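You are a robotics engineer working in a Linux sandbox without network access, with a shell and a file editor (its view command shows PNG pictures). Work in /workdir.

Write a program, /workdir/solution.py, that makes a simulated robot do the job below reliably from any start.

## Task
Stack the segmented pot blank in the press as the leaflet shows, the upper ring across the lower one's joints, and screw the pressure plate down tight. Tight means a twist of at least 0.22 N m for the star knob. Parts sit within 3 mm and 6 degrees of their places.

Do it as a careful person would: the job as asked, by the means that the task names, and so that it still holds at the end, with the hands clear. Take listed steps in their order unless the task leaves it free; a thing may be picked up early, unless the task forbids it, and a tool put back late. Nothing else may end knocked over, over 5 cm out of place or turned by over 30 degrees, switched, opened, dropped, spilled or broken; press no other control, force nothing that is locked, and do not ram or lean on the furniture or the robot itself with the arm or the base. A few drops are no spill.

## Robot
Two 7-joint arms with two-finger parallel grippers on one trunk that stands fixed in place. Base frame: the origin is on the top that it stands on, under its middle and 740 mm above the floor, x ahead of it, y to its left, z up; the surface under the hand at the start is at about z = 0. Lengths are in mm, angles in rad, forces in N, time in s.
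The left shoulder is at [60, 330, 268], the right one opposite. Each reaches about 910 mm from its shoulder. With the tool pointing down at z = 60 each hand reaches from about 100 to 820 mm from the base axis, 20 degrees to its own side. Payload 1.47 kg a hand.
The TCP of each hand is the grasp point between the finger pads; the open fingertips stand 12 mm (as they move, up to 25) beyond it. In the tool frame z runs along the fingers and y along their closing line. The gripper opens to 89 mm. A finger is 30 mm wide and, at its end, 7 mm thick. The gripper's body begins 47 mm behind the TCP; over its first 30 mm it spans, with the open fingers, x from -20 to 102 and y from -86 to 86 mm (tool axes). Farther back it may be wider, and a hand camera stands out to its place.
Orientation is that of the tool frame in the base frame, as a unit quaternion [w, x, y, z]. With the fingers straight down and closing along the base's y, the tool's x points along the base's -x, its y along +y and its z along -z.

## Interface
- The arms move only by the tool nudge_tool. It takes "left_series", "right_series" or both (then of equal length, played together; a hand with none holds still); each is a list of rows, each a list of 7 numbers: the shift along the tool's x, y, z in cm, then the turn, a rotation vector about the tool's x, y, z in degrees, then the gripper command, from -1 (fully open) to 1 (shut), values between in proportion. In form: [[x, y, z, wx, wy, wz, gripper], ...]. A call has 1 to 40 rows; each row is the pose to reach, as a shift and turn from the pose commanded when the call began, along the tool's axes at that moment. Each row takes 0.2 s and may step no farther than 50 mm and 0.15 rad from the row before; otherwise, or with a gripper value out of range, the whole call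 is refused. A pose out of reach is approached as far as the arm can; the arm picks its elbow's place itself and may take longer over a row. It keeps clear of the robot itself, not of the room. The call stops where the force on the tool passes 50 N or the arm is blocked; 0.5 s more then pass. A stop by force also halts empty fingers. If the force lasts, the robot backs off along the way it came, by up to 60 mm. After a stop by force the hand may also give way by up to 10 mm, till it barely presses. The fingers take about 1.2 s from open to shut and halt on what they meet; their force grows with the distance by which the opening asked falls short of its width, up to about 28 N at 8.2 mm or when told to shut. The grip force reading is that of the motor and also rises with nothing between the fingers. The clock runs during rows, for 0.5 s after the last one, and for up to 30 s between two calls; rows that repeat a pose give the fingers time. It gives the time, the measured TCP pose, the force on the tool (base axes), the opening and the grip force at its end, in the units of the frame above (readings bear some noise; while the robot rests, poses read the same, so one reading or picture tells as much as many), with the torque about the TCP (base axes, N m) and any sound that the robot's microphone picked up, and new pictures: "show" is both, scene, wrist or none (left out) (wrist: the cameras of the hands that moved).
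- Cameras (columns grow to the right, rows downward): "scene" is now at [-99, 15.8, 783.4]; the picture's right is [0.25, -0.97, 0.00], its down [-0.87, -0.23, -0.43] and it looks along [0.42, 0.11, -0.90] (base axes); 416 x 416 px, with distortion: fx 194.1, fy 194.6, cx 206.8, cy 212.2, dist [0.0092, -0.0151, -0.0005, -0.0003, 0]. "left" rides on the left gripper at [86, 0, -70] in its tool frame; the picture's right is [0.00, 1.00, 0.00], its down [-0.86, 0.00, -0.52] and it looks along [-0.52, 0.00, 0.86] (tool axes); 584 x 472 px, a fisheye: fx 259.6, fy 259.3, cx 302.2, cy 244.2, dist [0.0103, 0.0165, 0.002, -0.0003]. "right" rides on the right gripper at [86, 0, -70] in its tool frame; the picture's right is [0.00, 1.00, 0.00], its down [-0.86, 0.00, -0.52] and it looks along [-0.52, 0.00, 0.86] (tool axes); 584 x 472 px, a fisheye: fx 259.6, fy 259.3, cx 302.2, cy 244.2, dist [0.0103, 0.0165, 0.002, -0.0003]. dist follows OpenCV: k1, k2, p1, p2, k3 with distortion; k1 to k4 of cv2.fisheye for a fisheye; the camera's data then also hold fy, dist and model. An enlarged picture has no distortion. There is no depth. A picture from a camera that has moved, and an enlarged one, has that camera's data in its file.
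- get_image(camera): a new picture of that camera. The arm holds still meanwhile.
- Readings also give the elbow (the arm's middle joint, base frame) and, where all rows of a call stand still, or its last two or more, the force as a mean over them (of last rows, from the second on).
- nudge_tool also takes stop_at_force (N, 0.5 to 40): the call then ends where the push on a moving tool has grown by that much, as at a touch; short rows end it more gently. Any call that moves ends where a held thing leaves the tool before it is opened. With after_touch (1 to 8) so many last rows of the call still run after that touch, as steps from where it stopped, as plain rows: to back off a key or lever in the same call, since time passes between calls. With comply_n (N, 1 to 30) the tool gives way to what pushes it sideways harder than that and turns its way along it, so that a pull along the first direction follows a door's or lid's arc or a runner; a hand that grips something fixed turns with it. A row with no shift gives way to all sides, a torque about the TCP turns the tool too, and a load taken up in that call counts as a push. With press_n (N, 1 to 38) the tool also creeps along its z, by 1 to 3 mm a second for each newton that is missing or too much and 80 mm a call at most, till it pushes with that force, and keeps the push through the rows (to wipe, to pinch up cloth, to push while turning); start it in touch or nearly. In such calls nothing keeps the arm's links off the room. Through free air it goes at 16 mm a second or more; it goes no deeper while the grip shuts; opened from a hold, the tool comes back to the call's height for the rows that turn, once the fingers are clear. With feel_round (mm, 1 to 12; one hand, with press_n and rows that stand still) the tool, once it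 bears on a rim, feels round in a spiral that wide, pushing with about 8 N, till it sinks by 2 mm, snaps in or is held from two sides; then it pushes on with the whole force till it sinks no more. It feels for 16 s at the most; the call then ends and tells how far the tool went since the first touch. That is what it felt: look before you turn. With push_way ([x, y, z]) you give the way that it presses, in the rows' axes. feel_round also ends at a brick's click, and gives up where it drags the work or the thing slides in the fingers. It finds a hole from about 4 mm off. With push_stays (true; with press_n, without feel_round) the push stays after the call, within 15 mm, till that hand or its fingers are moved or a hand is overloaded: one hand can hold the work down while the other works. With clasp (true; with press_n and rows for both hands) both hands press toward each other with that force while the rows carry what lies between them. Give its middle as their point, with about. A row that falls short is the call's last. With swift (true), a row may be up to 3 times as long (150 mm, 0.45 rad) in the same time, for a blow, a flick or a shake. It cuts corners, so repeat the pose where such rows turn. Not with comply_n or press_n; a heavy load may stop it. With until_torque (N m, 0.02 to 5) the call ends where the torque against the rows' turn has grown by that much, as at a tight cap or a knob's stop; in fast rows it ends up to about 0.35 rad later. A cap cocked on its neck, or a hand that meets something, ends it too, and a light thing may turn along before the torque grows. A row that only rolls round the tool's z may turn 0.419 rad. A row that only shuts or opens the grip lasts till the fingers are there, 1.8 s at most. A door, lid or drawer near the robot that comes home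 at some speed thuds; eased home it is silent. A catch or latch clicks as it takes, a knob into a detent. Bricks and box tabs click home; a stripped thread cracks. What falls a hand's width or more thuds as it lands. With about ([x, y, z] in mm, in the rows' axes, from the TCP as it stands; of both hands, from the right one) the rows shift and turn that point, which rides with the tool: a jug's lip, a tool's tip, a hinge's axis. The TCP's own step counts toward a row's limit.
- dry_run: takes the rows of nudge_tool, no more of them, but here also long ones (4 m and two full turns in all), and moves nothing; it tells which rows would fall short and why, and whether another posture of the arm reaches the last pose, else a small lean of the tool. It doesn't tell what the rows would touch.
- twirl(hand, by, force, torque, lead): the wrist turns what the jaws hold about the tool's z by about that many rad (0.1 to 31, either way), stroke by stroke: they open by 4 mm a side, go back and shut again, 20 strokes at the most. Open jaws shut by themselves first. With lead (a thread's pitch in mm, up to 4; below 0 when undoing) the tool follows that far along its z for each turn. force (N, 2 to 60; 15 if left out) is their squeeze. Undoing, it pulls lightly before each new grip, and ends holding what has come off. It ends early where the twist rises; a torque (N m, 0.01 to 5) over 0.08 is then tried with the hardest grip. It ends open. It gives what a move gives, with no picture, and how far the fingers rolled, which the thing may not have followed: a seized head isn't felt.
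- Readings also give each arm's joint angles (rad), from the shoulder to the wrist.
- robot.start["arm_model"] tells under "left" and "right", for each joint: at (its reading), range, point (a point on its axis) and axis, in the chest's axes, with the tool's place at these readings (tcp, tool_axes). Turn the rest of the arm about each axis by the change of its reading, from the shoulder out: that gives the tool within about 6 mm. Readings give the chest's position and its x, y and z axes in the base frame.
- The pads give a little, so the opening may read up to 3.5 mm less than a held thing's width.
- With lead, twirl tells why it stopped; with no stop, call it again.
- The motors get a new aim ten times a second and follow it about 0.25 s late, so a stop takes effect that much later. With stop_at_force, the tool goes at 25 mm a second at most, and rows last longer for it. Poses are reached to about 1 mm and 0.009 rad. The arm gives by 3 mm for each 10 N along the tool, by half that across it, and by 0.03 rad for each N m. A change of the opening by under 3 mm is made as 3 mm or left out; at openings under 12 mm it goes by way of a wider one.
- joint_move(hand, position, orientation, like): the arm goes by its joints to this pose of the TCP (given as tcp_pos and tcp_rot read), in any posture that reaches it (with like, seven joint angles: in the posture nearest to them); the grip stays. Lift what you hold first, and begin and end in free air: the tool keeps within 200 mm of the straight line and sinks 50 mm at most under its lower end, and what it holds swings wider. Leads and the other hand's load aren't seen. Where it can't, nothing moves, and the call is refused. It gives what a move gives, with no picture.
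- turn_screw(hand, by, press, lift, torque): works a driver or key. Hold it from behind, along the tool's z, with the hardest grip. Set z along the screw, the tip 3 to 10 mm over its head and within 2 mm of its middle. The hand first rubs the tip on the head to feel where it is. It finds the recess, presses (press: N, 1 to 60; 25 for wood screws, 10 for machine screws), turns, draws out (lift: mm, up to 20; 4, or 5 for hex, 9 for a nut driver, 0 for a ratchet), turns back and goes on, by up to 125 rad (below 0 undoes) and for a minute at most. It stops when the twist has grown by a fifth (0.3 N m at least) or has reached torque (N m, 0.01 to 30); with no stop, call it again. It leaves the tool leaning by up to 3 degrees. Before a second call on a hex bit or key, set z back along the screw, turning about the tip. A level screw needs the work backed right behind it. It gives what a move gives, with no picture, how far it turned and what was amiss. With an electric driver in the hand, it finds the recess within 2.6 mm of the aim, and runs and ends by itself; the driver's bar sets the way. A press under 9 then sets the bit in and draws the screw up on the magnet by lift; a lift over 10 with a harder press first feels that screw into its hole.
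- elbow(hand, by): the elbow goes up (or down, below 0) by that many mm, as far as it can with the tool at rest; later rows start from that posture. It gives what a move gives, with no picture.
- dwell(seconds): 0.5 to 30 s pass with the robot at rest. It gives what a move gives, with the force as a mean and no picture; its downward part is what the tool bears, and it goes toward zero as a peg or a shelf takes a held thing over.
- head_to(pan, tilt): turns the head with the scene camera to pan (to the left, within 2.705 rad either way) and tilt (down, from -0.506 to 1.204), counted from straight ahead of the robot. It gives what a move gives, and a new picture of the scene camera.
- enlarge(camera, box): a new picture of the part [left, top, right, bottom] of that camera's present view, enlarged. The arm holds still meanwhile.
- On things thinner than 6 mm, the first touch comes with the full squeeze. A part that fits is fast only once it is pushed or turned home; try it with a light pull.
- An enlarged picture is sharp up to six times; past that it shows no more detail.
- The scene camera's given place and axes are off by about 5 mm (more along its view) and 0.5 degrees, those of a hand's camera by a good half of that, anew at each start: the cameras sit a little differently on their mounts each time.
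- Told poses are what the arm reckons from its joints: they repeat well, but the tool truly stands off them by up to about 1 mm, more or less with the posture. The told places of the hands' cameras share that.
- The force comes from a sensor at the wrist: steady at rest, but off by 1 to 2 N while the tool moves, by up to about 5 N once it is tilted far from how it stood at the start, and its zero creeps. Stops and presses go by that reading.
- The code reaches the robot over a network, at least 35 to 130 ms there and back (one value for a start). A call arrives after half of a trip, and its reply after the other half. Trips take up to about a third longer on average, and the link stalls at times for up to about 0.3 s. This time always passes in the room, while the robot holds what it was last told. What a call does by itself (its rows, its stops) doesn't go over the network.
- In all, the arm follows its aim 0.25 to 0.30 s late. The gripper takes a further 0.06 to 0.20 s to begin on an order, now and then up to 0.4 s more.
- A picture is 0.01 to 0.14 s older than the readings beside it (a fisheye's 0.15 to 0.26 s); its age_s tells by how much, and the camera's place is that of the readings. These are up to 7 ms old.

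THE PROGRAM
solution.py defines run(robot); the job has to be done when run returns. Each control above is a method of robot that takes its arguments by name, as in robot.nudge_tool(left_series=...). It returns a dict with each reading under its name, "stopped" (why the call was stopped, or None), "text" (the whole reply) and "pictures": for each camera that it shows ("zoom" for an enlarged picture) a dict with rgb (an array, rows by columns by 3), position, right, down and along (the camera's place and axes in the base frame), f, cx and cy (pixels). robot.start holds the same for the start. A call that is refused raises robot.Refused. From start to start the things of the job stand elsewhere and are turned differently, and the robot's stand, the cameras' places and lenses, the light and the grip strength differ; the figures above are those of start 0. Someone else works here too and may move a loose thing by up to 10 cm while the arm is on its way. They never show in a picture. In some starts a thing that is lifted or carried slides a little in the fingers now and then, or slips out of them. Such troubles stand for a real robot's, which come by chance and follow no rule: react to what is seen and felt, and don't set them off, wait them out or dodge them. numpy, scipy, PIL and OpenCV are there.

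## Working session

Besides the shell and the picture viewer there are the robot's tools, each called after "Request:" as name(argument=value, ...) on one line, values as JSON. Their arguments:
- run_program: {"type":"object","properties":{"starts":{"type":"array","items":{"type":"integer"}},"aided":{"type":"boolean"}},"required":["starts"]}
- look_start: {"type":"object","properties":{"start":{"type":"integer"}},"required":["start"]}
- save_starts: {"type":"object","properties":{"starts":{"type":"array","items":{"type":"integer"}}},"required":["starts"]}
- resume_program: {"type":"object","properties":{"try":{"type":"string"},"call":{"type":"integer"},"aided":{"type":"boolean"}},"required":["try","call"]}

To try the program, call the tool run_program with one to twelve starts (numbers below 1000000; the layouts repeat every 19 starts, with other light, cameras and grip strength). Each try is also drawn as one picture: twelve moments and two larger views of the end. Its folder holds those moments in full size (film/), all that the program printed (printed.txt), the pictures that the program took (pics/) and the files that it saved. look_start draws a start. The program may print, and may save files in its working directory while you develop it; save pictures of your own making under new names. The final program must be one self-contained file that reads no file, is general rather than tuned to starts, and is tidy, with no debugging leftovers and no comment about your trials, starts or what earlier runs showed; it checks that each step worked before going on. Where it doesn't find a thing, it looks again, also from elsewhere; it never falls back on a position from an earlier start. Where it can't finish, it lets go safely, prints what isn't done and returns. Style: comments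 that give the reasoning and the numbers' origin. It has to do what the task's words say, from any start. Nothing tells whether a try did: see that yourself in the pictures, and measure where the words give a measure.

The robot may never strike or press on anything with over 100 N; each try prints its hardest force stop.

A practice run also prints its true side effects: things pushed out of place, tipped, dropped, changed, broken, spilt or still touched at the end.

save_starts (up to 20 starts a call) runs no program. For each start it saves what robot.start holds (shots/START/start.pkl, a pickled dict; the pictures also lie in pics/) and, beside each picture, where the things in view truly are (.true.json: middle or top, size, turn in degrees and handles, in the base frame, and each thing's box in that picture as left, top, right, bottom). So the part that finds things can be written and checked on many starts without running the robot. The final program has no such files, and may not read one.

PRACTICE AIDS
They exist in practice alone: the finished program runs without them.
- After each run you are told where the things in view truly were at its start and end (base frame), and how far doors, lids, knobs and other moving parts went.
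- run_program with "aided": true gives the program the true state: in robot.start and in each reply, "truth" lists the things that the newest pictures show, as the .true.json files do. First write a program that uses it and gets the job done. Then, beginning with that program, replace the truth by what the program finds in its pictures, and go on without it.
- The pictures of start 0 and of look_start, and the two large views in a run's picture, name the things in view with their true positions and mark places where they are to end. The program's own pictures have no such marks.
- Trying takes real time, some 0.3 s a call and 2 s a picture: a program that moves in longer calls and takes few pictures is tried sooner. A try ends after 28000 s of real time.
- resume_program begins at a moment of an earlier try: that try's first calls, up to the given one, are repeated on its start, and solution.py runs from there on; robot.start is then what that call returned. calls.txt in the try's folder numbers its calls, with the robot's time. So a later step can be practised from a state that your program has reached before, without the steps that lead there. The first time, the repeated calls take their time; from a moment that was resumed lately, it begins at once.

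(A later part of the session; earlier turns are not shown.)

```bash
cd /workdir && cat src/70_job.py | grep -v '^ *debug('
```

```text
# ------------------------------------------------------------------------------------------------
# Handling the parts
# ------------------------------------------------------------------------------------------------
TRIES = 16          # steps that may be spent on one part; it takes one if all goes well
CRAMPED = 5.0       # the cost of a gap of 25 mm to the robot's body, about the least that the controller allows
KNOB_TORQUE = 0.33  # N m: half as much again as the 0.22 that count as tight
MEETING = (340.0, 0.0, 260.0)       # both hands get there level, well above the rod and short of the leaflet
KNOB_TURNS = 2 * np.pi * (ROD_TOP - 5 - KNOB_PLACE.frame[2, 3]) / ROD_PITCH     # from the thread's start to the hub


class Job(Rig):
    def __init__(self, robot):
        super().__init__(robot)
        self.held = None        # the pick by which a part is in a hand
        self.in_doubt = False   # whether the stack has to be looked over before going on
        self.sought = set()     # the names that a search has not made up, since the last fall
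        self.tight = False

    def call(self, name, **arguments):
        reply = super().call(name, **arguments)
        if self.held and self.held.arm.opening < self.held.grip.width - 5:      # the pads give by up to 3.5 mm
            pick, self.held = self.held, None
            pick.arm.load, pick.arm.aim = NO_LOAD, pick.arm.tcp.copy()
            self.fell[pick.part.name], self.sought = pick.arm.tcp @ inverse(pick.grip.frame), set()
            raise Slipped(pick)
        return reply

    # Choosing -----------------------------------------------------------------------------------
    def entry(self, arm, place, grip):
        """The postures for bringing a part to its place by this grip, and the spin of a round one."""
        spins = [0.0]
        if place.name not in WOODS:
            # The wrist has the most room to turn with the camera pointing away from the shoulder.
            away = azimuth(arm.press[:3, 3] - arm.kinematics.shoulder)
            spins = away - azimuth((arm.press @ grip.frame)[:3, 0]) + np.array([0.0, 0.8, -0.8])
        solids = self.solids(rod=False)
        for spin in spins:
            postures = arm.postures_for([frame @ grip.frame for frame in way_in(place, arm.press, spin)],
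                                        grip.width, solids, False)
            if postures:
                return postures, spin
        return [], 0.0

    def direct_pick(self, parts, place):
        """The easiest way to take one of these parts straight to the place, or None."""
        picks = [Pick(self, arm, part, grip) for part in parts if part.flat for grip in plain_grips(part, place.leans)
                 for arm in self.arms.values() if arm.press is not None]
        best, least = None, np.inf
        for pick in sorted(picks, key=lambda pick: pick.cost):
            if pick.cost >= least:
                break
            postures = self.entry(pick.arm, place, pick.grip)[0]
            # An upright hand needs the least room between the neighbours.
            cost = pick.cost + postures[0][0] + 4 * abs(pick.grip.lean - place.leans[0]) if postures else np.inf
            if cost < least:
                best, least = pick, cost
        return best

    def awkward_pick(self, parts, groups=awkward_grips):
        """The best way to get at one of these parts at all, or None; a group that is all cramped will not do."""
        picks = []
        for ranked in zip_longest(*map(groups, parts), fillvalue=()):
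            picks += [Pick(self, arm, part, grip) for part, group in zip(parts, ranked) for grip in group
                      for arm in self.arms.values()]
            picks = [pick for pick in picks if pick.postures]
            if any(pick.cost < CRAMPED for pick in picks):
                break
        return min(picks, key=lambda pick: pick.cost + pick.grip.weakness, default=None)

    def free_spot(self, pick, place):
        """A near spot where the held part can be set down and then be taken well."""
        arm, part = pick.arm, pick.part
        x, y = np.meshgrid(np.arange(150, 520, 30), np.arange(self.span[0], self.span[1], 30))
        spots = np.c_[x.ravel(), y.ravel(), np.full(x.size, 5.0)]
        room, reach = self.room_at(spots)
        room -= PLATE_RADIUS if part.shape is PLATE else SEG_LENGTH / 2
        costs = norm(spots - arm.tcp[:3, 3]) + 8 * np.maximum(0, 45 - room) + 3 * np.maximum(0, 300 - reach)
        free = [i for i in np.argsort(costs) if room[i] > 15]
        spots = spots[free[:40:4] + free[40::12]]           # the nearest may all suit only the other arm
        axes = arm.tcp[:3, :3] @ pick.grip.frame[:3, :3].T
        lying = turn_z(azimuth(axes[:, 0])) @ pick.rest
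        # A segment on its side has most likely rolled about its length, which tells which face was its top.
        length = self.fell.get(part.name, part.frame)[:3, 0]
        back = np.copysign(TIP_BACK, -pick.rest[2, 1] * (part.frame[:3, 0] @ length))
        tried = []
        for roll in (0.0,) if abs(pick.rest[2, 2]) > 0.9 else (back, -back, 0.0):
            for spot, spin in product(spots, np.radians([0, 45, -45, 90, -90, 135, -135, 180])):
                there = on_bench(part, turn_z(spin) @ lying @ turn([roll, 0, 0]), *spot[:2])
                down = Pick(self, arm, there, pick.grip)
                tried.append(down)
                if down.cost < 4 + 3 * abs(roll):
                    if place is None or not there.flat:
                        return down
                    onward = self.direct_pick([there], place)
                    if onward and onward.cost < CRAMPED:
                        return down
        if not any(down.postures for down in tried):
            raise Trouble(f"there is no free spot for the {part.name}")
        return min(tried, key=lambda down: down.cost)

    # Taking and setting down ----------------------------------------------------------------------
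    def approach(self, pick):
        """Takes a close look at the part and brings the fingertips to just above it; gives the grip's pose."""
        arm, part, grip = pick.arm, pick.part, pick.grip
        arm.set_opening(pick.opening)
        part.failed.add(pick.tag)           # until it has worked
        arm.travel(pick.postures)
        expected = part.frame
        view = arm.look()
        self.take_in(view)
        if part not in self.loose:
            raise Trouble(f"the {part.name} is not where it was")
        part.frame, clarity = self.measure([view], part, 4)
        # A round part has much the same outline however it lies, so it has to show nearly its full clarity.
        if clarity < (1.4 if part.studied else {PLATE: 2.5, KNOB: 2.2, SEGMENT: 1.7}[part.shape]):
            self.dismiss(part)
            if not part.studied:
                self.hunt(part.name, part.middle)
            raise Trouble(f"what lies there is no {part.name}, or does not lie level")
        # A round part looks the same after a sixth of a turn, a segment on its side after half of
        # one: keep the turn that the grip counts from.
        spin = expected[:3, :3] @ turn_between(expected[:3, :3], part.frame[:3, :3]) @ part.up
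        back = wrap(spin, part.shape.period if part.flat else np.pi) - spin
        part.frame = turned_about(part.middle, back * part.up, part.frame)
        _, above, tool = way_down(part, grip)
        change = inverse(expected @ grip.frame) @ tool
        if norm(change[:3, 3]) > 15 or norm(turn_between(np.eye(3), change[:3, :3])) > 0.3 or pad_gap(
                tool, pick.opening, self.solids(without=part)) < 0.5:
            raise Trouble(f"the {part.name} lies otherwise than it seemed to")

        if not arm.can_move(tool):
            raise Unreachable(f"the {arm.hand} arm may not go down to the {part.name}")
        if arm.feel(above, step=10):
            raise Trouble(f"the hand met something above the {part.name}")
        arm.settle(above[:3, 3])
        return tool

    def take(self, pick):
        arm, part, grip = pick.arm, pick.part, pick.grip
        tool = self.approach(pick)
        if arm.feel(shifted(arm.aim, -CLEAR * part.up), step=4) and arm.tcp[2, 3] > tool[2, 3] + 2:
            raise Trouble(f"the fingers met something at the {part.name}")
        arm.settle(tool[:3, 3], guard=TOUCH)
        arm.set_opening(0)
        if not -4 < arm.opening - grip.width < 3:
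            arm.set_opening(pick.opening)
            raise Trouble(f"the fingers missed the {part.name}")
        self.loose.remove(part)
        part.failed.clear()
        self.dismissed.clear()
        self.held, arm.load = pick, load_balls(part, grip.frame)
        arm.shift((ROD_TOP if part.middle[2] > BOARD_TOP else HOVER) * UP)      # out of the press, past the rod's tip

    def way_out(self, pick):
        """The level shift towards the most room that is free for the part and for the hand on it, or None."""
        part, ways = pick.part, at_height(circle(45, 24), 0.0)
        outline = part.middle + 0.9 * (part.solids()[0].corners() - part.middle)
        room, reach = self.room_at(outline + np.multiply.outer([0.2, 0.6, 1.0], ways)[:, :, None], part)
        gains = np.minimum(np.minimum(room, reach - 150).min(2), 40).sum(0)
        for i in np.argsort(-gains):
            tools = [shifted(part.frame @ pick.grip.frame, share * ways[i]) for share in (0, 0.5, 1)]
            if room[:, i].min() > 0 and pick.arm.postures_for(tools, 0, self.solids(without=part), False):
                return ways[i]
        return None

    def drag(self, part):
        """Draws a part that the fingers can't get round into the open, under the shut fingertips."""
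        pick = self.awkward_pick([part], pressing_grips)
        way = pick and self.way_out(pick)
        if way is None:
            self.dismiss(part)
            raise Trouble(f"the {part.name} cannot be got at")
        arm = pick.arm
        self.approach(pick)
        arm.set_opening(0)
        arm.feel(shifted(arm.aim, -(CLEAR + 5) * part.up), step=2)
        arm.shift(-1.5 * UP)                    # some 5 N, by which the pads hold it better than the bench does
        arm.shift(way, guard=2 * TOUCH, step=3)
        arm.shift(HOVER * UP)
        self.loose.remove(part)
        arm.set_opening(FULL_OPENING)
        self.take_in(arm.look())

    def let_go(self, spare):
        arm, self.held = self.held.arm, None
        arm.load = NO_LOAD
        arm.set_opening(arm.opening + spare)

    def put_aside(self, place):
        """Sets the held part down on the bench; a segment that lay on its side is tipped back."""
        pick = self.held
        arm = pick.arm
        down = self.free_spot(pick, place)
        tool = down.part.frame @ pick.grip.frame
        arm.travel(down.postures)
        arm.feel(shifted(tool, 12 * UP), step=10)
        arm.feel(shifted(tool, -5 * UP), step=2)
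        self.let_go(down.opening - pick.grip.width)
        arm.shift(-25 * arm.aim[:3, 2], step=5)
        arm.shift(HOVER * UP)
        self.take_in(arm.look())

    def turn_over(self):
        """Passes an overturned knob to the other hand, which takes it from the far side, crosswise."""
        giver, grip = self.held.arm, self.held.grip
        taker, side = giver.other, azimuth(grip.frame[:3, 0])
        # The knob's top faces the taker; the giver's camera points up and the taker's ahead.
        quarter = np.pi / 2 * np.sign(taker.kinematics.shoulder[1])
        giver.travel_to(pose(MEETING, turn([-quarter, 0, 0]) @ turn_z(-quarter - side)) @ grip.frame)
        knob = Part("knob", pose(MEETING))
        pick = Pick(self, taker, knob, Grip(knob, side + quarter, 0.0))
        tool = giver.tcp @ inverse(grip.frame) @ pick.grip.frame
        back = pose(-HOVER * UP)
        taker.set_opening(FULL_OPENING)
        giver.parked = True         # it stays there while the other arm comes
        try:
            taker.travel_to(tool @ back)
        finally:
            giver.parked = False
        if not taker.feel(tool, step=5):
            taker.set_opening(0)
        if abs(taker.opening - KNOB_WIDTH) > 4:
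            taker.set_opening(FULL_OPENING)
            taker.move(tool @ back)
            raise Trouble("the other hand missed the knob")
        self.let_go(17)
        self.held, taker.load = pick, load_balls(knob, pick.grip.frame)
        giver.move(giver.aim @ back, step=10)

    # Into the press ---------------------------------------------------------------------------------
    def line_up(self, place, spin):
        """Measures the held part and the press in one picture; gives the tool's pose at the seat."""
        arm, part, grip = self.held.arm, self.held.part, self.held.grip
        view = arm.look()
        # One picture can't tell a shift along the line of sight, but a part only slides downwards.
        gripped = arm.tcp @ inverse(grip.frame)
        part.frame, clarity = locate([view], part.shape, gripped, (0.39, 0.39, 3, 0.01, 0.01, 0.01))
        if clarity < 1.35:
            raise Trouble(f"the {part.name} has shifted too far in the fingers")
        part.frame[2, 3] = min(part.frame[2, 3], gripped[2, 3] + 0.5)
        grip.frame = inverse(part.frame) @ arm.tcp
        return way_in(place, self.press_in(arm, [view], [part]), spin)[2] @ grip.frame

    def bring(self, place):
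        """Carries the held part to just above its place; gives the tool's pose at the seat."""
        arm, grip = self.held.arm, self.held.grip
        postures, spin = self.entry(arm, place, grip)
        arm.travel(postures)
        if arm.feel(way_in(place, arm.press, spin)[1] @ grip.frame, step=10):
            raise Trouble(f"the {place.name} met something on its way in")
        return self.line_up(place, spin)

    def seat_segment(self, place):
        arm, part = self.held.arm, self.held.part
        tool = self.bring(place)
        outward = self.press[:3, :3] @ place.outward
        clear = (2 + FENCE_HEIGHT * (place in LOWER_RING)) * UP
        out = shifted(tool, STAND_OFF * outward + clear)
        arm.move(shifted(out, (arm.aim[2, 3] - out[2, 3]) * UP), guard=TOUCH, step=5)
        if arm.feel(out, step=4) and arm.tcp[2, 3] > out[2, 3] + 1.5:
            raise Trouble(f"the {place.title} met something above its place")
        if not arm.move(shifted(tool, clear), guard=TOUCH, step=1):
            arm.settle(tool[:3, 3], guard=TOUCH)
        arm.shift(-clear - 2 * UP, guard=TOUCH, step=1)
        if arm.tcp[2, 3] > tool[2, 3] + 1.5:
            arm.feel(shifted(arm.aim, (tool[2, 3] - 2 - arm.aim[2, 3]) * UP), step=1)
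        if arm.tcp[2, 3] > tool[2, 3] + 4.5:        # from less, it slides off the channel's sloped wall
            raise Trouble(f"the {place.title} does not go down")
        self.let_go(4.5)
        part.frame = arm.press @ place.frame
        self.placed[place] = part
        arm.shift(30 * UP, step=10)
        arm.shift(45 * outward + 25 * UP)
        view = arm.look()
        frame, clarity = self.measure([view], part, 1.5)
        miss = place.miss(self.press_in(arm, [view]), frame)
        # A finished ring gets a closer look in any case, before it is covered.
        self.in_doubt |= clarity < 1.4 or miss > 0.7 or all(each in self.placed for each in place.ring)

    def review(self):
        """Measures the uncovered segments from three sides; those out of place count as loose again."""
        arm, views = self.views_round(self.press[:3, 3])
        press = self.press_in(arm, views)
        for place in self.uncovered():
            part = self.placed[place]
            frame, clarity = self.measure(views, part, 4)
            part.frame = centred_lengthwise(views, frame, PRESS.at(press))
            if clarity < 1.4 or place.miss(press, part.frame) > 0.8:
                print(f"The {place.title} is out of place.")
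                del self.placed[place]
                if clarity >= 1.4:
                    self.loose.append(Part(part.name, part.frame, studied=True))
        self.in_doubt = False

    def onto_rod(self, place):
        """Lowers the held plate or knob over the rod's tip; gives the tool's pose at the seat."""
        arm = self.held.arm
        tool = self.bring(place)
        arm.move(shifted(tool, (arm.aim[2, 3] - tool[2, 3]) * UP))
        arm.settle(tool[:3, 3])
        # The tool's height at which the part's underside is level with the rod's top.
        on_tip = tool[2, 3] + ROD_TOP - place.frame[2, 3]
        arm.feel(shifted(arm.aim, (on_tip - 4 - arm.aim[2, 3]) * UP), step=1.5)
        if arm.tcp[2, 3] > on_tip - 2.5:
            self.call("nudge_tool", show="none", press_n=6, feel_round=4,
                      **{arm.hand + "_series": arm.rows(arm.aim, 1)})
            arm.aim = pose(arm.tcp[:3, 3], arm.aim[:3, :3])
        if arm.tcp[2, 3] > on_tip - 2.5:
            raise Trouble(f"the {place.title} does not go on the rod")
        return tool

    def seat_plate(self, place):
        arm, part = self.held.arm, self.held.part
        tool = self.onto_rod(place)
        for height, step in ((4, 4), (-3, 1)):          # the bore rubs on the rod, hence the firmer touch
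            arm.feel(shifted(arm.aim, (tool[2, 3] + height - arm.aim[2, 3]) * UP), step=step, guard=2 * TOUCH)
        if arm.tcp[2, 3] > tool[2, 3] + 3:
            raise Trouble("the plate does not go down on the ring")
        self.let_go(12)
        part.frame = arm.press @ place.frame
        self.placed[place] = part
        arm.shift(HOVER * UP)

    def screw_down(self, arm, seat):
        """Twirls the knob till the twist is there; gives the angle that took, or None."""
        rolled = 0.0
        while rolled < 2 * KNOB_TURNS:
            reply = self.call("twirl", hand=arm.hand, by=25, lead=ROD_PITCH, torque=KNOB_TORQUE, force=20)
            arm.aim, arm.asked_opening = arm.tcp.copy(), arm.opening
            rolled += max(reply["fingers rolled"], 1.0)
            if "torque" in (reply["stopped"] or ""):
                return rolled
            # The open hand drifts from stroke to stroke: back to where the knob should be by now.
            to_go = max(KNOB_TURNS - rolled, 0) * ROD_PITCH / (2 * np.pi)
            arm.move(pose(seat[:3, 3] + to_go * UP, arm.aim[:3, :3]), guard=TOUCH)
        return None

    def seat_knob(self, place):
        pick = self.held
        arm, part = pick.arm, pick.part
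        tool = self.onto_rod(place)
        arm.feel(shifted(arm.aim, -6 * UP), step=1)         # the thread begins 5 mm down the bore
        self.held, arm.load = None, NO_LOAD                 # the rod holds it from here on
        part.frame = arm.press @ place.frame
        self.placed[place] = part
        rolled = self.screw_down(arm, pose(np.r_[arm.tcp[:2, 3], tool[2, 3]]))
        self.tight = rolled is not None and rolled > 0.7 * KNOB_TURNS       # an earlier twist is a cocked knob's
        if rolled and not self.tight:
            self.call("twirl", hand=arm.hand, by=-31, lead=-ROD_PITCH, force=20)
            arm.aim = arm.tcp.copy()
            if arm.opening < KNOB_WIDTH + 2:                # it ends holding what has come off
                del self.placed[place]
                self.held, arm.load, arm.asked_opening = pick, load_balls(part, pick.grip.frame), 0
                raise Trouble("the knob jammed on the thread")
        arm.set_opening(KNOB_WIDTH + 21)
        arm.shift(HOVER * UP)

    # The whole job ----------------------------------------------------------------------------------
    def recover(self, place, trouble):
        """Gets the hands clear and empty."""
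        for arm in self.arms.values():
            if arm.tcp[2, 3] < 150:
                arm.shift(min(150 - arm.tcp[2, 3], 75) * UP)
        if self.held:
            self.put_aside(place)
        elif isinstance(trouble, Slipped):
            arm = trouble.pick.arm
            arm.set_opening(FULL_OPENING)
            self.take_in(arm.look())

    def make_room(self, part):
        """For a part that can't be taken: puts its nearest neighbour aside, or else drags it."""
        places = {self.placed[place]: place for place in self.uncovered()}
        gaps = {other: other.solids()[0].distance(apply(part.frame, part.shape.edges[:, :3])).min()
                for other in (*self.loose, *places) if other is not part}
        for other in sorted(gaps, key=gaps.get):
            pick = self.awkward_pick([other]) if gaps[other] < 25 else None         # a finger needs less than that
            if pick:
                if other in places:
                    self.loose.append(self.placed.pop(places[other]))
                self.take(pick)
                self.put_aside(None)
                return
        self.drag(part)

    def clear_away(self, stray):
        self.in_doubt = True
        pick = self.awkward_pick([stray])
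        if pick:
            self.take(pick)
            if stray.overturned and stray.shape is KNOB:
                self.turn_over()
            self.put_aside(None)
        else:
            self.make_room(stray)

    def fill(self, place):
        """Takes a part to its place, or at least to a spot from which it can be taken there."""
        parts = self.lying(place.name)
        if not parts:
            self.sought, self.dismissed = self.sought - {place.name}, []
            raise Trouble(f"no {place.name} is to be found")
        direct = self.direct_pick(parts, place)
        awkward = None if direct and direct.cost < CRAMPED else self.awkward_pick(parts)
        if direct and not (awkward and awkward.cost < direct.cost - 2):
            self.take(direct)
            {"plate": self.seat_plate, "knob": self.seat_knob}.get(place.name, self.seat_segment)(place)
        elif awkward:
            self.take(awkward)
            self.put_aside(place)
        else:
            self.make_room(parts[0])

    def next_step(self, place):
        """A part that is not accounted for may lie in the press, so it is found and cleared away first."""
        missing = [name for name in COLOURS if self.short_of(name) and name not in self.sought]
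        strays = [part for part in self.loose if part.stray]
        if strays:
            self.clear_away(strays[0])
        elif missing:
            self.search(missing[0])
            if self.short_of(missing[0]):
                self.sought.add(missing[0])
        elif self.in_doubt:
            self.review()
        else:
            self.fill(place)

    def work(self):
        """Fills the places in the leaflet's order, and tries again where something goes wrong."""
        trouble, tries = None, dict.fromkeys(PLACES, 0)
        while self.to_do():
            place = self.to_do()[0]
            tries[place] += 1
            if tries[place] > TRIES:
                raise Trouble(f"the {place.title} has had its {TRIES} tries")
            try:
                if trouble:
                    self.recover(place, trouble)
                    trouble = None
                self.next_step(place)
            except (Trouble, self.robot.Refused) as caught:
                print(f"At the {place.title}: {caught}.")
                trouble = caught
                low = [arm for arm in self.arms.values() if norm((arm.tcp - self.press)[:2, 3]) < 130]
                self.in_doubt |= bool(low) and not isinstance(caught, Unreachable)

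    def set_down_here(self):
        if self.held:
            arm = self.held.arm
            arm.feel(shifted(arm.aim, -arm.aim[2, 3] * UP), step=10)
            self.let_go(17)
            arm.shift(HOVER * UP)

    def withdraw(self):
        """Sets down what a hand still holds, on a free spot or else where it is, and takes the hands clear."""
        for step in (lambda: self.recover(None, None), self.set_down_here, *(arm.park for arm in self.arms.values())):
            try:
                step()
            except (Trouble, self.robot.Refused) as trouble:
                print(f"While withdrawing: {trouble}.")


def run(robot):
    job = Job(robot)
    try:
        job.survey()
        job.work()
    except Exception as trouble:        # whatever it is, the hands still have to let go and get clear
        print(f"Giving up: {trouble}.")
    job.withdraw()
    missing = [place.title for place in job.to_do()] + ["screwing the knob tight"] * (not job.tight)
    print("Not done: " + ", ".join(missing) + "." if missing else "The blank is stacked and the knob is tight.")
```

Request:
run_program(starts=[84,85,86,87,88,89,90,91,92,93,94,95])

```text
start 84: the program ran to its end; ended at 852 s after 478 calls; force stops 0; side effects: none; picture: runs/036_start84/film.png
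truly, at the start (base frame, mm): walnut segment middle [478.0, 433.0, 11.0], turned -73.0 degrees; walnut segment middle [519.0, -169.0, 11.0], turned 126.0 degrees; maple segment middle [208.0, 172.0, 11.0], turned -145.0 degrees; maple segment middle [190.0, -19.0, 11.0], turned -136.0 degrees; padauk segment middle [347.0, -79.0, 11.0], turned 81.0 degrees; padauk segment middle [393.0, 435.0, 11.0], turned 25.0 degrees; walnut segment middle [206.0, -181.0, 11.0], turned -149.0 degrees; walnut segment middle [420.0, -270.0, 11.0], turned -25.0 degrees; maple segment middle [292.0, 284.0, 11.0], turned 54.0 degrees; maple segment middle [436.0, -103.0, 11.0], turned -76.0 degrees; padauk segment middle [180.0, 295.0, 11.0], turned -75.0 degrees; padauk segment middle [433.0, 253.0, 11.0], turned 18.0 degrees; pressure plate middle [279.0, -344.0, 16.0], turned -151.0 degrees; star knob middle [279.0, 446.0, 12.0], turned -25.0 degrees; leaflet middle [613.0, 161.0, 133.0], turned -92.0 degrees
truly, at the end (base frame, mm): walnut segment middle [394.0, 115.0, 51.0], turned 120.0 degrees; walnut segment middle [300.0, 91.0, 29.0], turned -90.0 degrees; maple segment middle [350.0, 141.0, 51.0], turned -180.0 degrees; maple segment middle [376.0, 134.0, 29.0], turned 150.0 degrees; padauk segment middle [325.0, 133.0, 29.0], turned -151.0 degrees; padauk segment middle [375.0, 46.0, 29.0], turned 30.0 degrees; walnut segment middle [306.0, 65.0, 51.0], turned -60.0 degrees; walnut segment middle [400.0, 90.0, 29.0], turned 90.0 degrees; maple segment middle [351.0, 40.0, 51.0], turned 0.0 degrees; maple segment middle [325.0, 47.0, 29.0], turned -30.0 degrees; padauk segment middle [307.0, 116.0, 51.0], turned -120.0 degrees; padauk segment middle [394.0, 64.0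, 51.0], turned 60.0 degrees; pressure plate middle [351.0, 90.0, 78.0], turned -10.0 degrees; star knob middle [350.0, 90.0, 106.0], turned 92.0 degrees; cork guard middle [275.0, 735.0, 12.0], turned 90.0 degrees; cork guard middle [275.0, 790.0, 12.0], turned 90.0 degrees
At the first walnut segment of the lower ring: the fingers missed the walnut.
At the second maple segment of the lower ring: the maple slipped out of the fingers.
The blank is stacked and the knob is tight.

start 85: the program ran to its end; ended at 889 s after 498 calls; force stops 0; side effects: none; picture: runs/036_start85/film.png
truly, at the start (base frame, mm): walnut segment middle [477.0, 344.0, 11.0], turned 102.0 degrees; walnut segment middle [252.0, -25.0, 11.0], turned -5.0 degrees; maple segment middle [185.0, 304.0, 11.0], turned 126.0 degrees; maple segment middle [468.0, -214.0, 11.0], turned 62.0 degrees; padauk segment middle [305.0, 321.0, 11.0], turned 49.0 degrees; padauk segment middle [224.0, 406.0, 11.0], turned -15.0 degrees; walnut segment middle [140.0, 207.0, 11.0], turned 140.0 degrees; walnut segment middle [548.0, 2.0, 11.0], turned -175.0 degrees; maple segment middle [313.0, 474.0, 11.0], turned -20.0 degrees; maple segment middle [137.0, 40.0, 11.0], turned 92.0 degrees; padauk segment middle [303.0, 661.0, 11.0], turned 106.0 degrees; padauk segment middle [392.0, 390.0, 11.0], turned 89.0 degrees; pressure plate middle [266.0, -287.0, 16.0], turned 176.0 degrees; star knob middle [129.0, 575.0, 12.0], turned -93.0 degrees; leaflet middle [614.0, 277.0, 133.0], turned -88.0 degrees
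truly, at the end (base frame, mm): walnut segment middle [394.0, 215.0, 51.0], turned 120.0 degrees; walnut segment middle [300.0, 191.0, 29.0], turned -90.0 degrees; maple segment middle [351.0, 241.0, 51.0], turned 180.0 degrees; maple segment middle [376.0, 233.0, 29.0], turned 150.0 degrees; padauk segment middle [394.0, 164.0, 51.0], turned 60.0 degrees; padauk segment middle [307.0, 216.0, 51.0], turned -120.0 degrees; walnut segment middle [400.0, 190.0, 29.0], turned 90.0 degrees; walnut segment middle [307.0, 165.0, 51.0], turned -60.0 degrees; maple segment middle [350.0, 139.0, 51.0], turned 0.0 degrees; maple segment middle [324.0, 147.0, 29.0], turned -30.0 degrees; padauk segment middle [325.0, 234.0, 29.0], turned -150.0 degrees; padauk segment middle [374.0, 147.0, 29.0], turned 30.0 degrees; pressure plate middle [351.0, 190.0, 78.0], turned -87.0 degrees; star knob middle [350.0, 190.0, 106.0], turned -73.0 degrees; cork guard middle [275.0, 835.0, 12.0], turned 90.0 degrees; cork guard middle [275.0, 890.0, 12.0], turned 90.0 degrees
At the first walnut segment of the lower ring: the fingers missed the walnut.
At the first walnut segment of the lower ring: the walnut is not where it was.
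At the first maple segment of the upper ring: the maple slipped out of the fingers.
The blank is stacked and the knob is tight.

start 86: the program ran to its end; ended at 804 s after 470 calls; force stops 0; side effects: none; picture: runs/036_start86/film.png
truly, at the start (base frame, mm): walnut segment middle [480.0, 137.0, 11.0], turned -86.0 degrees; walnut segment middle [421.0, -273.0, 11.0], turned -118.0 degrees; maple segment middle [126.0, 16.0, 11.0], turned 62.0 degrees; maple segment middle [486.0, -272.0, 11.0], turned 104.0 degrees; padauk segment middle [245.0, -188.0, 11.0], turned -144.0 degrees; padauk segment middle [351.0, 180.0, 11.0], turned -165.0 degrees; walnut segment middle [158.0, -111.0, 11.0], turned 48.0 degrees; walnut segment middle [461.0, -171.0, 11.0], turned 72.0 degrees; maple segment middle [381.0, 324.0, 11.0], turned -65.0 degrees; maple segment middle [252.0, -328.0, 11.0], turned 169.0 degrees; padauk segment middle [65.0, 201.0, 11.0], turned -129.0 degrees; padauk segment middle [294.0, 124.0, 11.0], turned -171.0 degrees; pressure plate middle [415.0, -415.0, 16.0], turned -157.0 degrees; star knob middle [143.0, 398.0, 12.0], turned 105.0 degrees; leaflet middle [628.0, 15.0, 133.0], turned -93.0 degrees
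truly, at the end (base frame, mm): walnut segment middle [306.0, -35.0, 51.0], turned -60.0 degrees; walnut segment middle [394.0, 16.0, 51.0], turned 120.0 degrees; maple segment middle [350.0, -60.0, 51.0], turned 0.0 degrees; maple segment middle [324.0, -53.0, 29.0], turned -31.0 degrees; padauk segment middle [376.0, -53.0, 29.0], turned 29.0 degrees; padauk segment middle [325.0, 34.0, 29.0], turned -151.0 degrees; walnut segment middle [300.0, -9.0, 29.0], turned -91.0 degrees; walnut segment middle [400.0, -9.0, 29.0], turned 90.0 degrees; maple segment middle [375.0, 34.0, 29.0], turned 149.0 degrees; maple segment middle [350.0, 41.0, 51.0], turned 180.0 degrees; padauk segment middle [394.0, -35.0, 51.0], turned 60.0 degrees; padauk segment middle [306.0, 16.0, 51.0], turned -120.0 degrees; pressure plate middle [349.0, -9.0, 78.0], turned 14.0 degrees; star knob middle [350.0, -10.0, 106.0], turned 24.0 degrees; steel spike middle [410.0, 640.0, 52.0], turned 90.0 degrees; drilled spike block middle [410.0, 700.0, 14.0], turned -90.0 degrees
At the second padauk segment of the lower ring: the padauk slipped out of the fingers.
The blank is stacked and the knob is tight.

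start 87: the program ran to its end; ended at 848 s after 456 calls; force stops 0; side effects: none; picture: runs/036_start87/film.png
truly, at the start (base frame, mm): walnut segment middle [210.0, 103.0, 11.0], turned 99.0 degrees; walnut segment middle [330.0, -280.0, 11.0], turned -81.0 degrees; maple segment middle [504.0, 250.0, 11.0], turned 135.0 degrees; maple segment middle [19.0, -221.0, 11.0], turned -109.0 degrees; padauk segment middle [159.0, -248.0, 11.0], turned -105.0 degrees; padauk segment middle [474.0, 55.0, 11.0], turned -96.0 degrees; walnut segment middle [206.0, 15.0, 11.0], turned -94.0 degrees; walnut segment middle [466.0, -280.0, 11.0], turned -121.0 degrees; maple segment middle [162.0, 192.0, 11.0], turned 88.0 degrees; maple segment middle [319.0, -450.0, 11.0], turned 22.0 degrees; padauk segment middle [330.0, 159.0, 11.0], turned 150.0 degrees; padauk segment middle [336.0, 28.0, 11.0], turned 5.0 degrees; pressure plate middle [299.0, -617.0, 16.0], turned -97.0 degrees; star knob middle [329.0, 282.0, 12.0], turned -169.0 degrees
truly, at the end (base frame, mm): walnut segment middle [401.0, -110.0, 29.0], turned 90.0 degrees; walnut segment middle [307.0, -135.0, 51.0], turned -60.0 degrees; maple segment middle [375.0, -66.0, 29.0], turned 150.0 degrees; maple segment middle [351.0, -160.0, 51.0], turned 0.0 degrees; padauk segment middle [395.0, -135.0, 51.0], turned 60.0 degrees; padauk segment middle [325.0, -66.0, 29.0], turned -150.0 degrees; walnut segment middle [300.0, -109.0, 29.0], turned -90.0 degrees; walnut segment middle [394.0, -84.0, 51.0], turned 120.0 degrees; maple segment middle [351.0, -59.0, 51.0], turned 180.0 degrees; maple segment middle [324.0, -153.0, 29.0], turned -30.0 degrees; padauk segment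 middle [376.0, -153.0, 29.0], turned 30.0 degrees; padauk segment middle [307.0, -84.0, 51.0], turned -120.0 degrees; pressure plate middle [351.0, -110.0, 78.0], turned 61.0 degrees; star knob middle [350.0, -110.0, 106.0], turned 169.0 degrees; cork guard middle [275.0, 645.0, 12.0], turned 90.0 degrees; cork guard middle [275.0, 590.0, 12.0], turned 90.0 degrees
The blank is stacked and the knob is tight.

start 88: the program ran to its end; ended at 801 s after 454 calls; force stops 0; side effects: none; picture: runs/036_start88/film.png
truly, at the start (base frame, mm): walnut segment middle [163.0, 263.0, 11.0], turned 10.0 degrees; walnut segment middle [434.0, -184.0, 11.0], turned -54.0 degrees; maple segment middle [214.0, 126.0, 11.0], turned -88.0 degrees; maple segment middle [276.0, -340.0, 11.0], turned -70.0 degrees; padauk segment middle [300.0, -239.0, 11.0], turned -7.0 degrees; padauk segment middle [421.0, 157.0, 11.0], turned 130.0 degrees; walnut segment middle [268.0, -147.0, 11.0], turned 119.0 degrees; walnut segment middle [190.0, -266.0, 11.0], turned 55.0 degrees; maple segment middle [311.0, 142.0, 11.0], turned 59.0 degrees; maple segment middle [135.0, 2.0, 11.0], turned -122.0 degrees; padauk segment middle [79.0, 114.0, 11.0], turned 33.0 degrees; padauk segment middle [293.0, 417.0, 11.0], turned -172.0 degrees; pressure plate middle [456.0, -439.0, 16.0], turned -109.0 degrees; star knob middle [372.0, 270.0, 12.0], turned 74.0 degrees; leaflet middle [621.0, -79.0, 133.0], turned -92.0 degrees
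truly, at the end (base frame, mm): walnut segment middle [306.0, -35.0, 51.0], turned -60.0 degrees; walnut segment middle [394.0, 16.0, 51.0], turned 120.0 degrees; maple segment middle [325.0, -53.0, 29.0], turned -30.0 degrees; maple segment middle [350.0, -60.0, 51.0], turned 0.0 degrees; padauk segment middle [306.0, 15.0, 51.0], turned -120.0 degrees; padauk segment middle [375.0, -53.0, 29.0], turned 30.0 degrees; walnut segment middle [400.0, -10.0, 29.0], turned 90.0 degrees; walnut segment middle [300.0, -10.0, 29.0], turned -90.0 degrees; maple segment middle [375.0, 34.0, 29.0], turned 150.0 degrees; maple segment middle [350.0, 40.0, 51.0], turned 180.0 degrees; padauk segment middle [394.0, -35.0, 51.0], turned 60.0 degrees; padauk segment middle [324.0, 33.0, 29.0], turned -150.0 degrees; pressure plate middle [350.0, -9.0, 78.0], turned -12.0 degrees; star knob middle [350.0, -10.0, 106.0], turned 60.0 degrees; steel spike middle [410.0, 720.0, 52.0], turned 90.0 degrees; steel spike middle [410.0, 640.0, 52.0], turned 90.0 degrees
At the second walnut segment of the lower ring: the fingers missed the walnut.
At the first walnut segment of the upper ring: the walnut is not where it was.
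The blank is stacked and the knob is tight.

start 89: the program ran to its end; ended at 825 s after 500 calls; force stops 0; side effects: none; picture: runs/036_start89/film.png
truly, at the start (base frame, mm): walnut segment middle [220.0, 170.0, 11.0], turned -151.0 degrees; walnut segment middle [76.0, -196.0, 11.0], turned -149.0 degrees; maple segment middle [177.0, 398.0, 11.0], turned 67.0 degrees; maple segment middle [17.0, -105.0, 11.0], turned -115.0 degrees; padauk segment middle [352.0, -199.0, 11.0], turned 33.0 degrees; padauk segment middle [116.0, 189.0, 11.0], turned -122.0 degrees; walnut segment middle [144.0, -113.0, 11.0], turned -71.0 degrees; walnut segment middle [347.0, -115.0, 11.0], turned 67.0 degrees; maple segment middle [346.0, 301.0, 11.0], turned -178.0 degrees; maple segment middle [375.0, 217.0, 11.0], turned -104.0 degrees; padauk segment middle [437.0, 297.0, 11.0], turned 83.0 degrees; padauk segment middle [139.0, 10.0, 11.0], turned 8.0 degrees; pressure plate middle [270.0, -444.0, 16.0], turned -36.0 degrees; star knob middle [431.0, 515.0, 12.0], turned -123.0 degrees; leaflet middle [555.0, 2.0, 133.0], turned -90.0 degrees
truly, at the end (base frame, mm): walnut segment middle [345.0, 65.0, 51.0], turned 120.0 degrees; walnut segment middle [257.0, 14.0, 51.0], turned -60.0 degrees; maple segment middle [302.0, 90.0, 51.0], turned 180.0 degrees; maple segment middle [300.0, -11.0, 51.0], turned 0.0 degrees; padauk segment middle [275.0, 84.0, 29.0], turned -149.0 degrees; padauk segment middle [343.0, 15.0, 51.0], turned 59.0 degrees; walnut segment middle [250.0, 40.0, 29.0], turned -90.0 degrees; walnut segment middle [350.0, 41.0, 29.0], turned 90.0 degrees; maple segment middle [325.0, 84.0, 29.0], turned 150.0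 degrees; maple segment middle [275.0, -3.0, 29.0], turned -30.0 degrees; padauk segment middle [326.0, -3.0, 29.0], turned 30.0 degrees; padauk segment middle [256.0, 66.0, 51.0], turned -120.0 degrees; pressure plate middle [300.0, 41.0, 78.0], turned 25.0 degrees; star knob middle [300.0, 40.0, 106.0], turned -39.0 degrees; drilled spike block middle [360.0, 750.0, 14.0], turned -90.0 degrees
At the first padauk segment of the upper ring: the padauk has shifted too far in the fingers.
The blank is stacked and the knob is tight.

start 90: the program ran to its end; ended at 917 s after 532 calls; force stops 0; side effects: none; picture: runs/036_start90/film.png
truly, at the start (base frame, mm): walnut segment middle [363.0, 400.0, 11.0], turned -105.0 degrees; walnut segment middle [193.0, -333.0, 11.0], turned -9.0 degrees; maple segment middle [441.0, 477.0, 11.0], turned -166.0 degrees; maple segment middle [383.0, -249.0, 11.0], turned 4.0 degrees; padauk segment middle [134.0, -225.0, 11.0], turned 64.0 degrees; padauk segment middle [170.0, 243.0, 11.0], turned -142.0 degrees; walnut segment middle [288.0, -232.0, 11.0], turned 53.0 degrees; walnut segment middle [238.0, -124.0, 11.0], turned -60.0 degrees; maple segment middle [242.0, 245.0, 11.0], turned -90.0 degrees; maple segment middle [118.0, 38.0, 11.0], turned 128.0 degrees; padauk segment middle [254.0, 334.0, 11.0], turned -164.0 degrees; padauk segment middle [337.0, 195.0, 11.0], turned -71.0 degrees; pressure plate middle [449.0, -390.0, 16.0], turned 119.0 degrees; star knob middle [32.0, 239.0, 12.0], turned 13.0 degrees; leaflet middle [543.0, 80.0, 133.0], turned -89.0 degrees
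truly, at the end (base frame, mm): walnut segment middle [344.0, 66.0, 51.0], turned 120.0 degrees; walnut segment middle [257.0, 15.0, 51.0], turned -60.0 degrees; maple segment middle [326.0, 83.0, 29.0], turned 150.0 degrees; maple segment middle [275.0, -3.0, 29.0], turned -30.0 degrees; padauk segment middle [325.0, -4.0, 29.0], turned 29.0 degrees; padauk segment middle [256.0, 66.0, 51.0], turned -120.0 degrees; walnut segment middle [350.0, 40.0, 29.0], turned 90.0 degrees; walnut segment middle [250.0, 41.0, 29.0], turned -90.0 degrees; maple segment middle [300.0, 91.0, 51.0], turned 180.0 degrees; maple segment middle [301.0, -10.0, 51.0], turned 0.0 degrees; padauk segment middle [345.0, 15.0, 51.0], turned 60.0 degrees; padauk segment middle [276.0, 84.0, 29.0], turned -150.0 degrees; pressure plate middle [300.0, 41.0, 78.0], turned -64.0 degrees; star knob middle [300.0, 40.0, 106.0], turned -109.0 degrees
At the first padauk segment of the upper ring: the padauk slipped out of the fingers.
At the first padauk segment of the upper ring: the right arm may not go down to the padauk.
The blank is stacked and the knob is tight.

start 91: the program ran to its end; ended at 898 s after 508 calls; force stops 0; side effects: none; picture: runs/036_start91/film.png
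truly, at the start (base frame, mm): walnut segment middle [412.0, 389.0, 11.0], turned -94.0 degrees; walnut segment middle [247.0, -81.0, 11.0], turned -106.0 degrees; maple segment middle [126.0, 170.0, 11.0], turned -142.0 degrees; maple segment middle [159.0, -274.0, 11.0], turned 13.0 degrees; padauk segment middle [560.0, -184.0, 11.0], turned -78.0 degrees; padauk segment middle [352.0, 234.0, 11.0], turned 55.0 degrees; walnut segment middle [427.0, -89.0, 11.0], turned -150.0 degrees; walnut segment middle [175.0, -9.0, 11.0], turned 132.0 degrees; maple segment middle [204.0, 257.0, 11.0], turned 113.0 degrees; maple segment middle [323.0, -88.0, 11.0], turned -46.0 degrees; padauk segment middle [191.0, 539.0, 11.0], turned 109.0 degrees; padauk segment middle [426.0, 292.0, 11.0], turned 73.0 degrees; pressure plate middle [407.0, -397.0, 16.0], turned 162.0 degrees; star knob middle [313.0, 420.0, 12.0], turned -165.0 degrees; leaflet middle [592.0, 156.0, 133.0], turned -91.0 degrees
truly, at the end (base frame, mm): walnut segment middle [306.0, 65.0, 51.0], turned -60.0 degrees; walnut segment middle [300.0, 91.0, 29.0], turned -90.0 degrees; maple segment middle [325.0, 47.0, 29.0], turned -30.0 degrees; maple segment middle [351.0, 38.0, 51.0], turned 0.0 degrees; padauk segment middle [376.0, 47.0, 29.0], turned 30.0 degrees; padauk segment middle [325.0, 134.0, 29.0], turned -150.0 degrees; walnut segment middle [394.0, 116.0, 51.0], turned 120.0 degrees; walnut segment middle [400.0, 90.0, 29.0], turned 90.0 degrees; maple segment middle [350.0, 142.0, 51.0], turned -180.0 degrees; maple segment middle [375.0, 134.0, 29.0], turned 150.0 degrees; padauk segment middle [393.0, 65.0, 51.0], turned 60.0 degrees; padauk segment middle [306.0, 116.0, 51.0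], turned -120.0 degrees; pressure plate middle [349.0, 90.0, 78.0], turned 97.0 degrees; star knob middle [350.0, 90.0, 106.0], turned 34.0 degrees; cork guard middle [275.0, 735.0, 12.0], turned 90.0 degrees; cork guard middle [275.0, 790.0, 12.0], turned 90.0 degrees
At the second maple segment of the upper ring: the maple has shifted too far in the fingers.
The blank is stacked and the knob is tight.

start 92: the program ran to its end; ended at 837 s after 473 calls; force stops 0; side effects: none; picture: runs/036_start92/film.png
truly, at the start (base frame, mm): walnut segment middle [381.0, 544.0, 11.0], turned 19.0 degrees; walnut segment middle [179.0, -33.0, 11.0], turned 156.0 degrees; maple segment middle [183.0, 435.0, 11.0], turned -135.0 degrees; maple segment middle [143.0, -130.0, 11.0], turned -169.0 degrees; padauk segment middle [163.0, 76.0, 11.0], turned 100.0 degrees; padauk segment middle [476.0, 128.0, 11.0], turned -55.0 degrees; walnut segment middle [188.0, 233.0, 11.0], turned -133.0 degrees; walnut segment middle [495.0, -122.0, 11.0], turned 80.0 degrees; maple segment middle [438.0, 470.0, 11.0], turned 122.0 degrees; maple segment middle [385.0, -6.0, 11.0], turned 160.0 degrees; padauk segment middle [291.0, 360.0, 11.0], turned -126.0 degrees; padauk segment middle [359.0, 617.0, 11.0], turned 153.0 degrees; pressure plate middle [397.0, -267.0, 16.0], turned 178.0 degrees; star knob middle [267.0, 627.0, 12.0], turned -179.0 degrees; leaflet middle [628.0, 87.0, 133.0], turned -90.0 degrees
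truly, at the end (base frame, mm): walnut segment middle [400.0, 190.0, 29.0], turned 90.0 degrees; walnut segment middle [395.0, 215.0, 51.0], turned 120.0 degrees; maple segment middle [351.0, 139.0, 51.0], turned 0.0 degrees; maple segment middle [324.0, 147.0, 29.0], turned -30.0 degrees; padauk segment middle [325.0, 234.0, 29.0], turned -150.0 degrees; padauk segment middle [394.0, 164.0, 51.0], turned 60.0 degrees; walnut segment middle [299.0, 190.0, 29.0], turned -90.0 degrees; walnut segment middle [307.0, 164.0, 51.0], turned -60.0 degrees; maple segment middle [350.0, 241.0, 51.0], turned 180.0 degrees; maple segment middle [375.0, 234.0, 29.0], turned 150.0 degrees; padauk segment middle [375.0, 146.0, 29.0], turned 30.0 degrees; padauk segment middle [306.0, 216.0, 51.0], turned -120.0 degrees; pressure plate middle [350.0, 190.0, 78.0], turned -27.0 degrees; star knob middle [350.0, 190.0, 106.0], turned -12.0 degrees; cork guard middle [275.0, 835.0, 12.0], turned 90.0 degrees; steel spike middle [410.0, 840.0, 52.0], turned 90.0 degrees
At the first walnut segment of the upper ring: the walnut slipped out of the fingers.
At the first padauk segment of the upper ring: the padauk slipped out of the fingers.
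The blank is stacked and the knob is tight.

start 93: the program ran to its end; ended at 809 s after 447 calls; force stops 0; side effects: none; picture: runs/036_start93/film.png
truly, at the start (base frame, mm): walnut segment middle [386.0, 349.0, 11.0], turned -24.0 degrees; walnut segment middle [374.0, -109.0, 11.0], turned 53.0 degrees; maple segment middle [294.0, 556.0, 11.0], turned 142.0 degrees; maple segment middle [197.0, -142.0, 11.0], turned -131.0 degrees; padauk segment middle [146.0, 81.0, 11.0], turned 38.0 degrees; padauk segment middle [474.0, 19.0, 11.0], turned -115.0 degrees; walnut segment middle [558.0, -301.0, 11.0], turned -1.0 degrees; walnut segment middle [352.0, -26.0, 11.0], turned 13.0 degrees; maple segment middle [131.0, -14.0, 11.0], turned 64.0 degrees; maple segment middle [431.0, -194.0, 11.0], turned 15.0 degrees; padauk segment middle [258.0, 272.0, 11.0], turned -107.0 degrees; padauk segment middle [394.0, 467.0, 11.0], turned -25.0 degrees; pressure plate middle [216.0, -336.0, 16.0], turned 146.0 degrees; star knob middle [324.0, 269.0, 12.0], turned 5.0 degrees; leaflet middle [627.0, 99.0, 133.0], turned -92.0 degrees
truly, at the end (base frame, mm): walnut segment middle [300.0, 91.0, 29.0], turned -90.0 degrees; walnut segment middle [400.0, 90.0, 29.0], turned 90.0 degrees; maple segment middle [350.0, 141.0, 51.0], turned -180.0 degrees; maple segment middle [325.0, 47.0, 29.0], turned -30.0 degrees; padauk segment middle [375.0, 47.0, 29.0], turned 30.0 degrees; padauk segment middle [395.0, 66.0, 51.0], turned 60.0 degrees; walnut segment middle [395.0, 116.0, 51.0], turned 120.0 degrees; walnut segment middle [306.0, 65.0, 51.0], turned -60.0 degrees; maple segment middle [349.0, 40.0, 51.0], turned 0.0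 degrees; maple segment middle [375.0, 133.0, 29.0], turned 150.0 degrees; padauk segment middle [306.0, 115.0, 51.0], turned -120.0 degrees; padauk segment middle [325.0, 134.0, 29.0], turned -150.0 degrees; pressure plate middle [351.0, 90.0, 78.0], turned 108.0 degrees; star knob middle [350.0, 90.0, 106.0], turned -53.0 degrees; cork guard middle [275.0, 735.0, 12.0], turned 90.0 degrees; cork guard middle [275.0, 790.0, 12.0], turned 90.0 degrees
The blank is stacked and the knob is tight.

start 94: the program ran to its end; ended at 819 s after 462 calls; force stops 0; side effects: none; picture: runs/036_start94/film.png
truly, at the start (base frame, mm): walnut segment middle [426.0, 363.0, 11.0], turned 49.0 degrees; walnut segment middle [312.0, -98.0, 11.0], turned -163.0 degrees; maple segment middle [356.0, 530.0, 11.0], turned -120.0 degrees; maple segment middle [108.0, -130.0, 11.0], turned 91.0 degrees; padauk segment middle [336.0, 4.0, 11.0], turned -132.0 degrees; padauk segment middle [256.0, 618.0, 11.0], turned -51.0 degrees; walnut segment middle [89.0, 119.0, 11.0], turned -51.0 degrees; walnut segment middle [473.0, -46.0, 11.0], turned 147.0 degrees; maple segment middle [190.0, 514.0, 11.0], turned 125.0 degrees; maple segment middle [570.0, -31.0, 11.0], turned 70.0 degrees; padauk segment middle [486.0, 562.0, 11.0], turned 12.0 degrees; padauk segment middle [176.0, 252.0, 11.0], turned -104.0 degrees; pressure plate middle [392.0, -274.0, 16.0], turned 152.0 degrees; star knob middle [342.0, 424.0, 12.0], turned 102.0 degrees; leaflet middle [602.0, 239.0, 133.0], turned -91.0 degrees
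truly, at the end (base frame, mm): walnut segment middle [300.0, 191.0, 29.0], turned -90.0 degrees; walnut segment middle [394.0, 215.0, 51.0], turned 120.0 degrees; maple segment middle [375.0, 234.0, 29.0], turned 150.0 degrees; maple segment middle [324.0, 148.0, 29.0], turned -30.0 degrees; padauk segment middle [325.0, 234.0, 29.0], turned -150.0 degrees; padauk segment middle [307.0, 215.0, 51.0], turned -120.0 degrees; walnut segment middle [306.0, 165.0, 51.0], turned -60.0 degrees; walnut segment middle [400.0, 190.0, 29.0], turned 90.0 degrees; maple segment middle [350.0, 139.0, 51.0], turned 0.0 degrees; maple segment middle [350.0, 242.0, 51.0], turned 180.0 degrees; padauk segment middle [375.0, 147.0, 29.0], turned 30.0 degrees; padauk segment middle [395.0, 165.0, 51.0], turned 60.0 degrees; pressure plate middle [350.0, 191.0, 78.0], turned -87.0 degrees; star knob middle [350.0, 190.0, 106.0], turned 109.0 degrees; cork guard middle [275.0, 835.0, 12.0], turned 90.0 degrees; cork guard middle [275.0, 890.0, 12.0], turned 90.0 degrees
At the first walnut segment of the upper ring: the walnut slipped out of the fingers.
The blank is stacked and the knob is tight.

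start 95: the program ran to its end; ended at 845 s after 490 calls; force stops 0; side effects: none; picture: runs/036_start95/film.png
truly, at the start (base frame, mm): walnut segment middle [159.0, 233.0, 11.0], turned 84.0 degrees; walnut segment middle [456.0, -66.0, 11.0], turned 136.0 degrees; maple segment middle [190.0, 137.0, 11.0], turned -125.0 degrees; maple segment middle [236.0, -57.0, 11.0], turned -82.0 degrees; padauk segment middle [352.0, 35.0, 11.0], turned -105.0 degrees; padauk segment middle [115.0, 431.0, 11.0], turned 113.0 degrees; walnut segment middle [222.0, -144.0, 11.0], turned 136.0 degrees; walnut segment middle [105.0, 146.0, 11.0], turned 39.0 degrees; maple segment middle [217.0, 633.0, 11.0], turned -6.0 degrees; maple segment middle [423.0, 31.0, 11.0], turned -40.0 degrees; padauk segment middle [322.0, 406.0, 11.0], turned -30.0 degrees; padauk segment middle [368.0, 481.0, 11.0], turned -141.0 degrees; pressure plate middle [311.0, -281.0, 16.0], turned -23.0 degrees; star knob middle [408.0, 349.0, 12.0], turned 141.0 degrees; leaflet middle [631.0, 220.0, 133.0], turned -90.0 degrees
truly, at the end (base frame, mm): walnut segment middle [306.0, 165.0, 51.0], turned -60.0 degrees; walnut segment middle [400.0, 190.0, 29.0], turned 90.0 degrees; maple segment middle [350.0, 241.0, 51.0], turned -180.0 degrees; maple segment middle [375.0, 234.0, 29.0], turned 150.0 degrees; padauk segment middle [306.0, 216.0, 51.0], turned -120.0 degrees; padauk segment middle [393.0, 165.0, 51.0], turned 60.0 degrees; walnut segment middle [300.0, 191.0, 29.0], turned -90.0 degrees; walnut segment middle [394.0, 217.0, 51.0], turned 120.0 degrees; maple segment middle [350.0, 140.0, 51.0], turned 0.0 degrees; maple segment middle [325.0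, 147.0, 29.0], turned -30.0 degrees; padauk segment middle [375.0, 147.0, 29.0], turned 30.0 degrees; padauk segment middle [325.0, 234.0, 29.0], turned -150.0 degrees; pressure plate middle [350.0, 190.0, 78.0], turned 71.0 degrees; star knob middle [350.0, 190.0, 106.0], turned -13.0 degrees; cork guard middle [275.0, 835.0, 12.0], turned 90.0 degrees; cork guard middle [275.0, 890.0, 12.0], turned 90.0 degrees
At the first walnut segment of the upper ring: the fingers missed the walnut.
At the first walnut segment of the upper ring: the walnut is not where it was.
The blank is stacked and the knob is tight.
```

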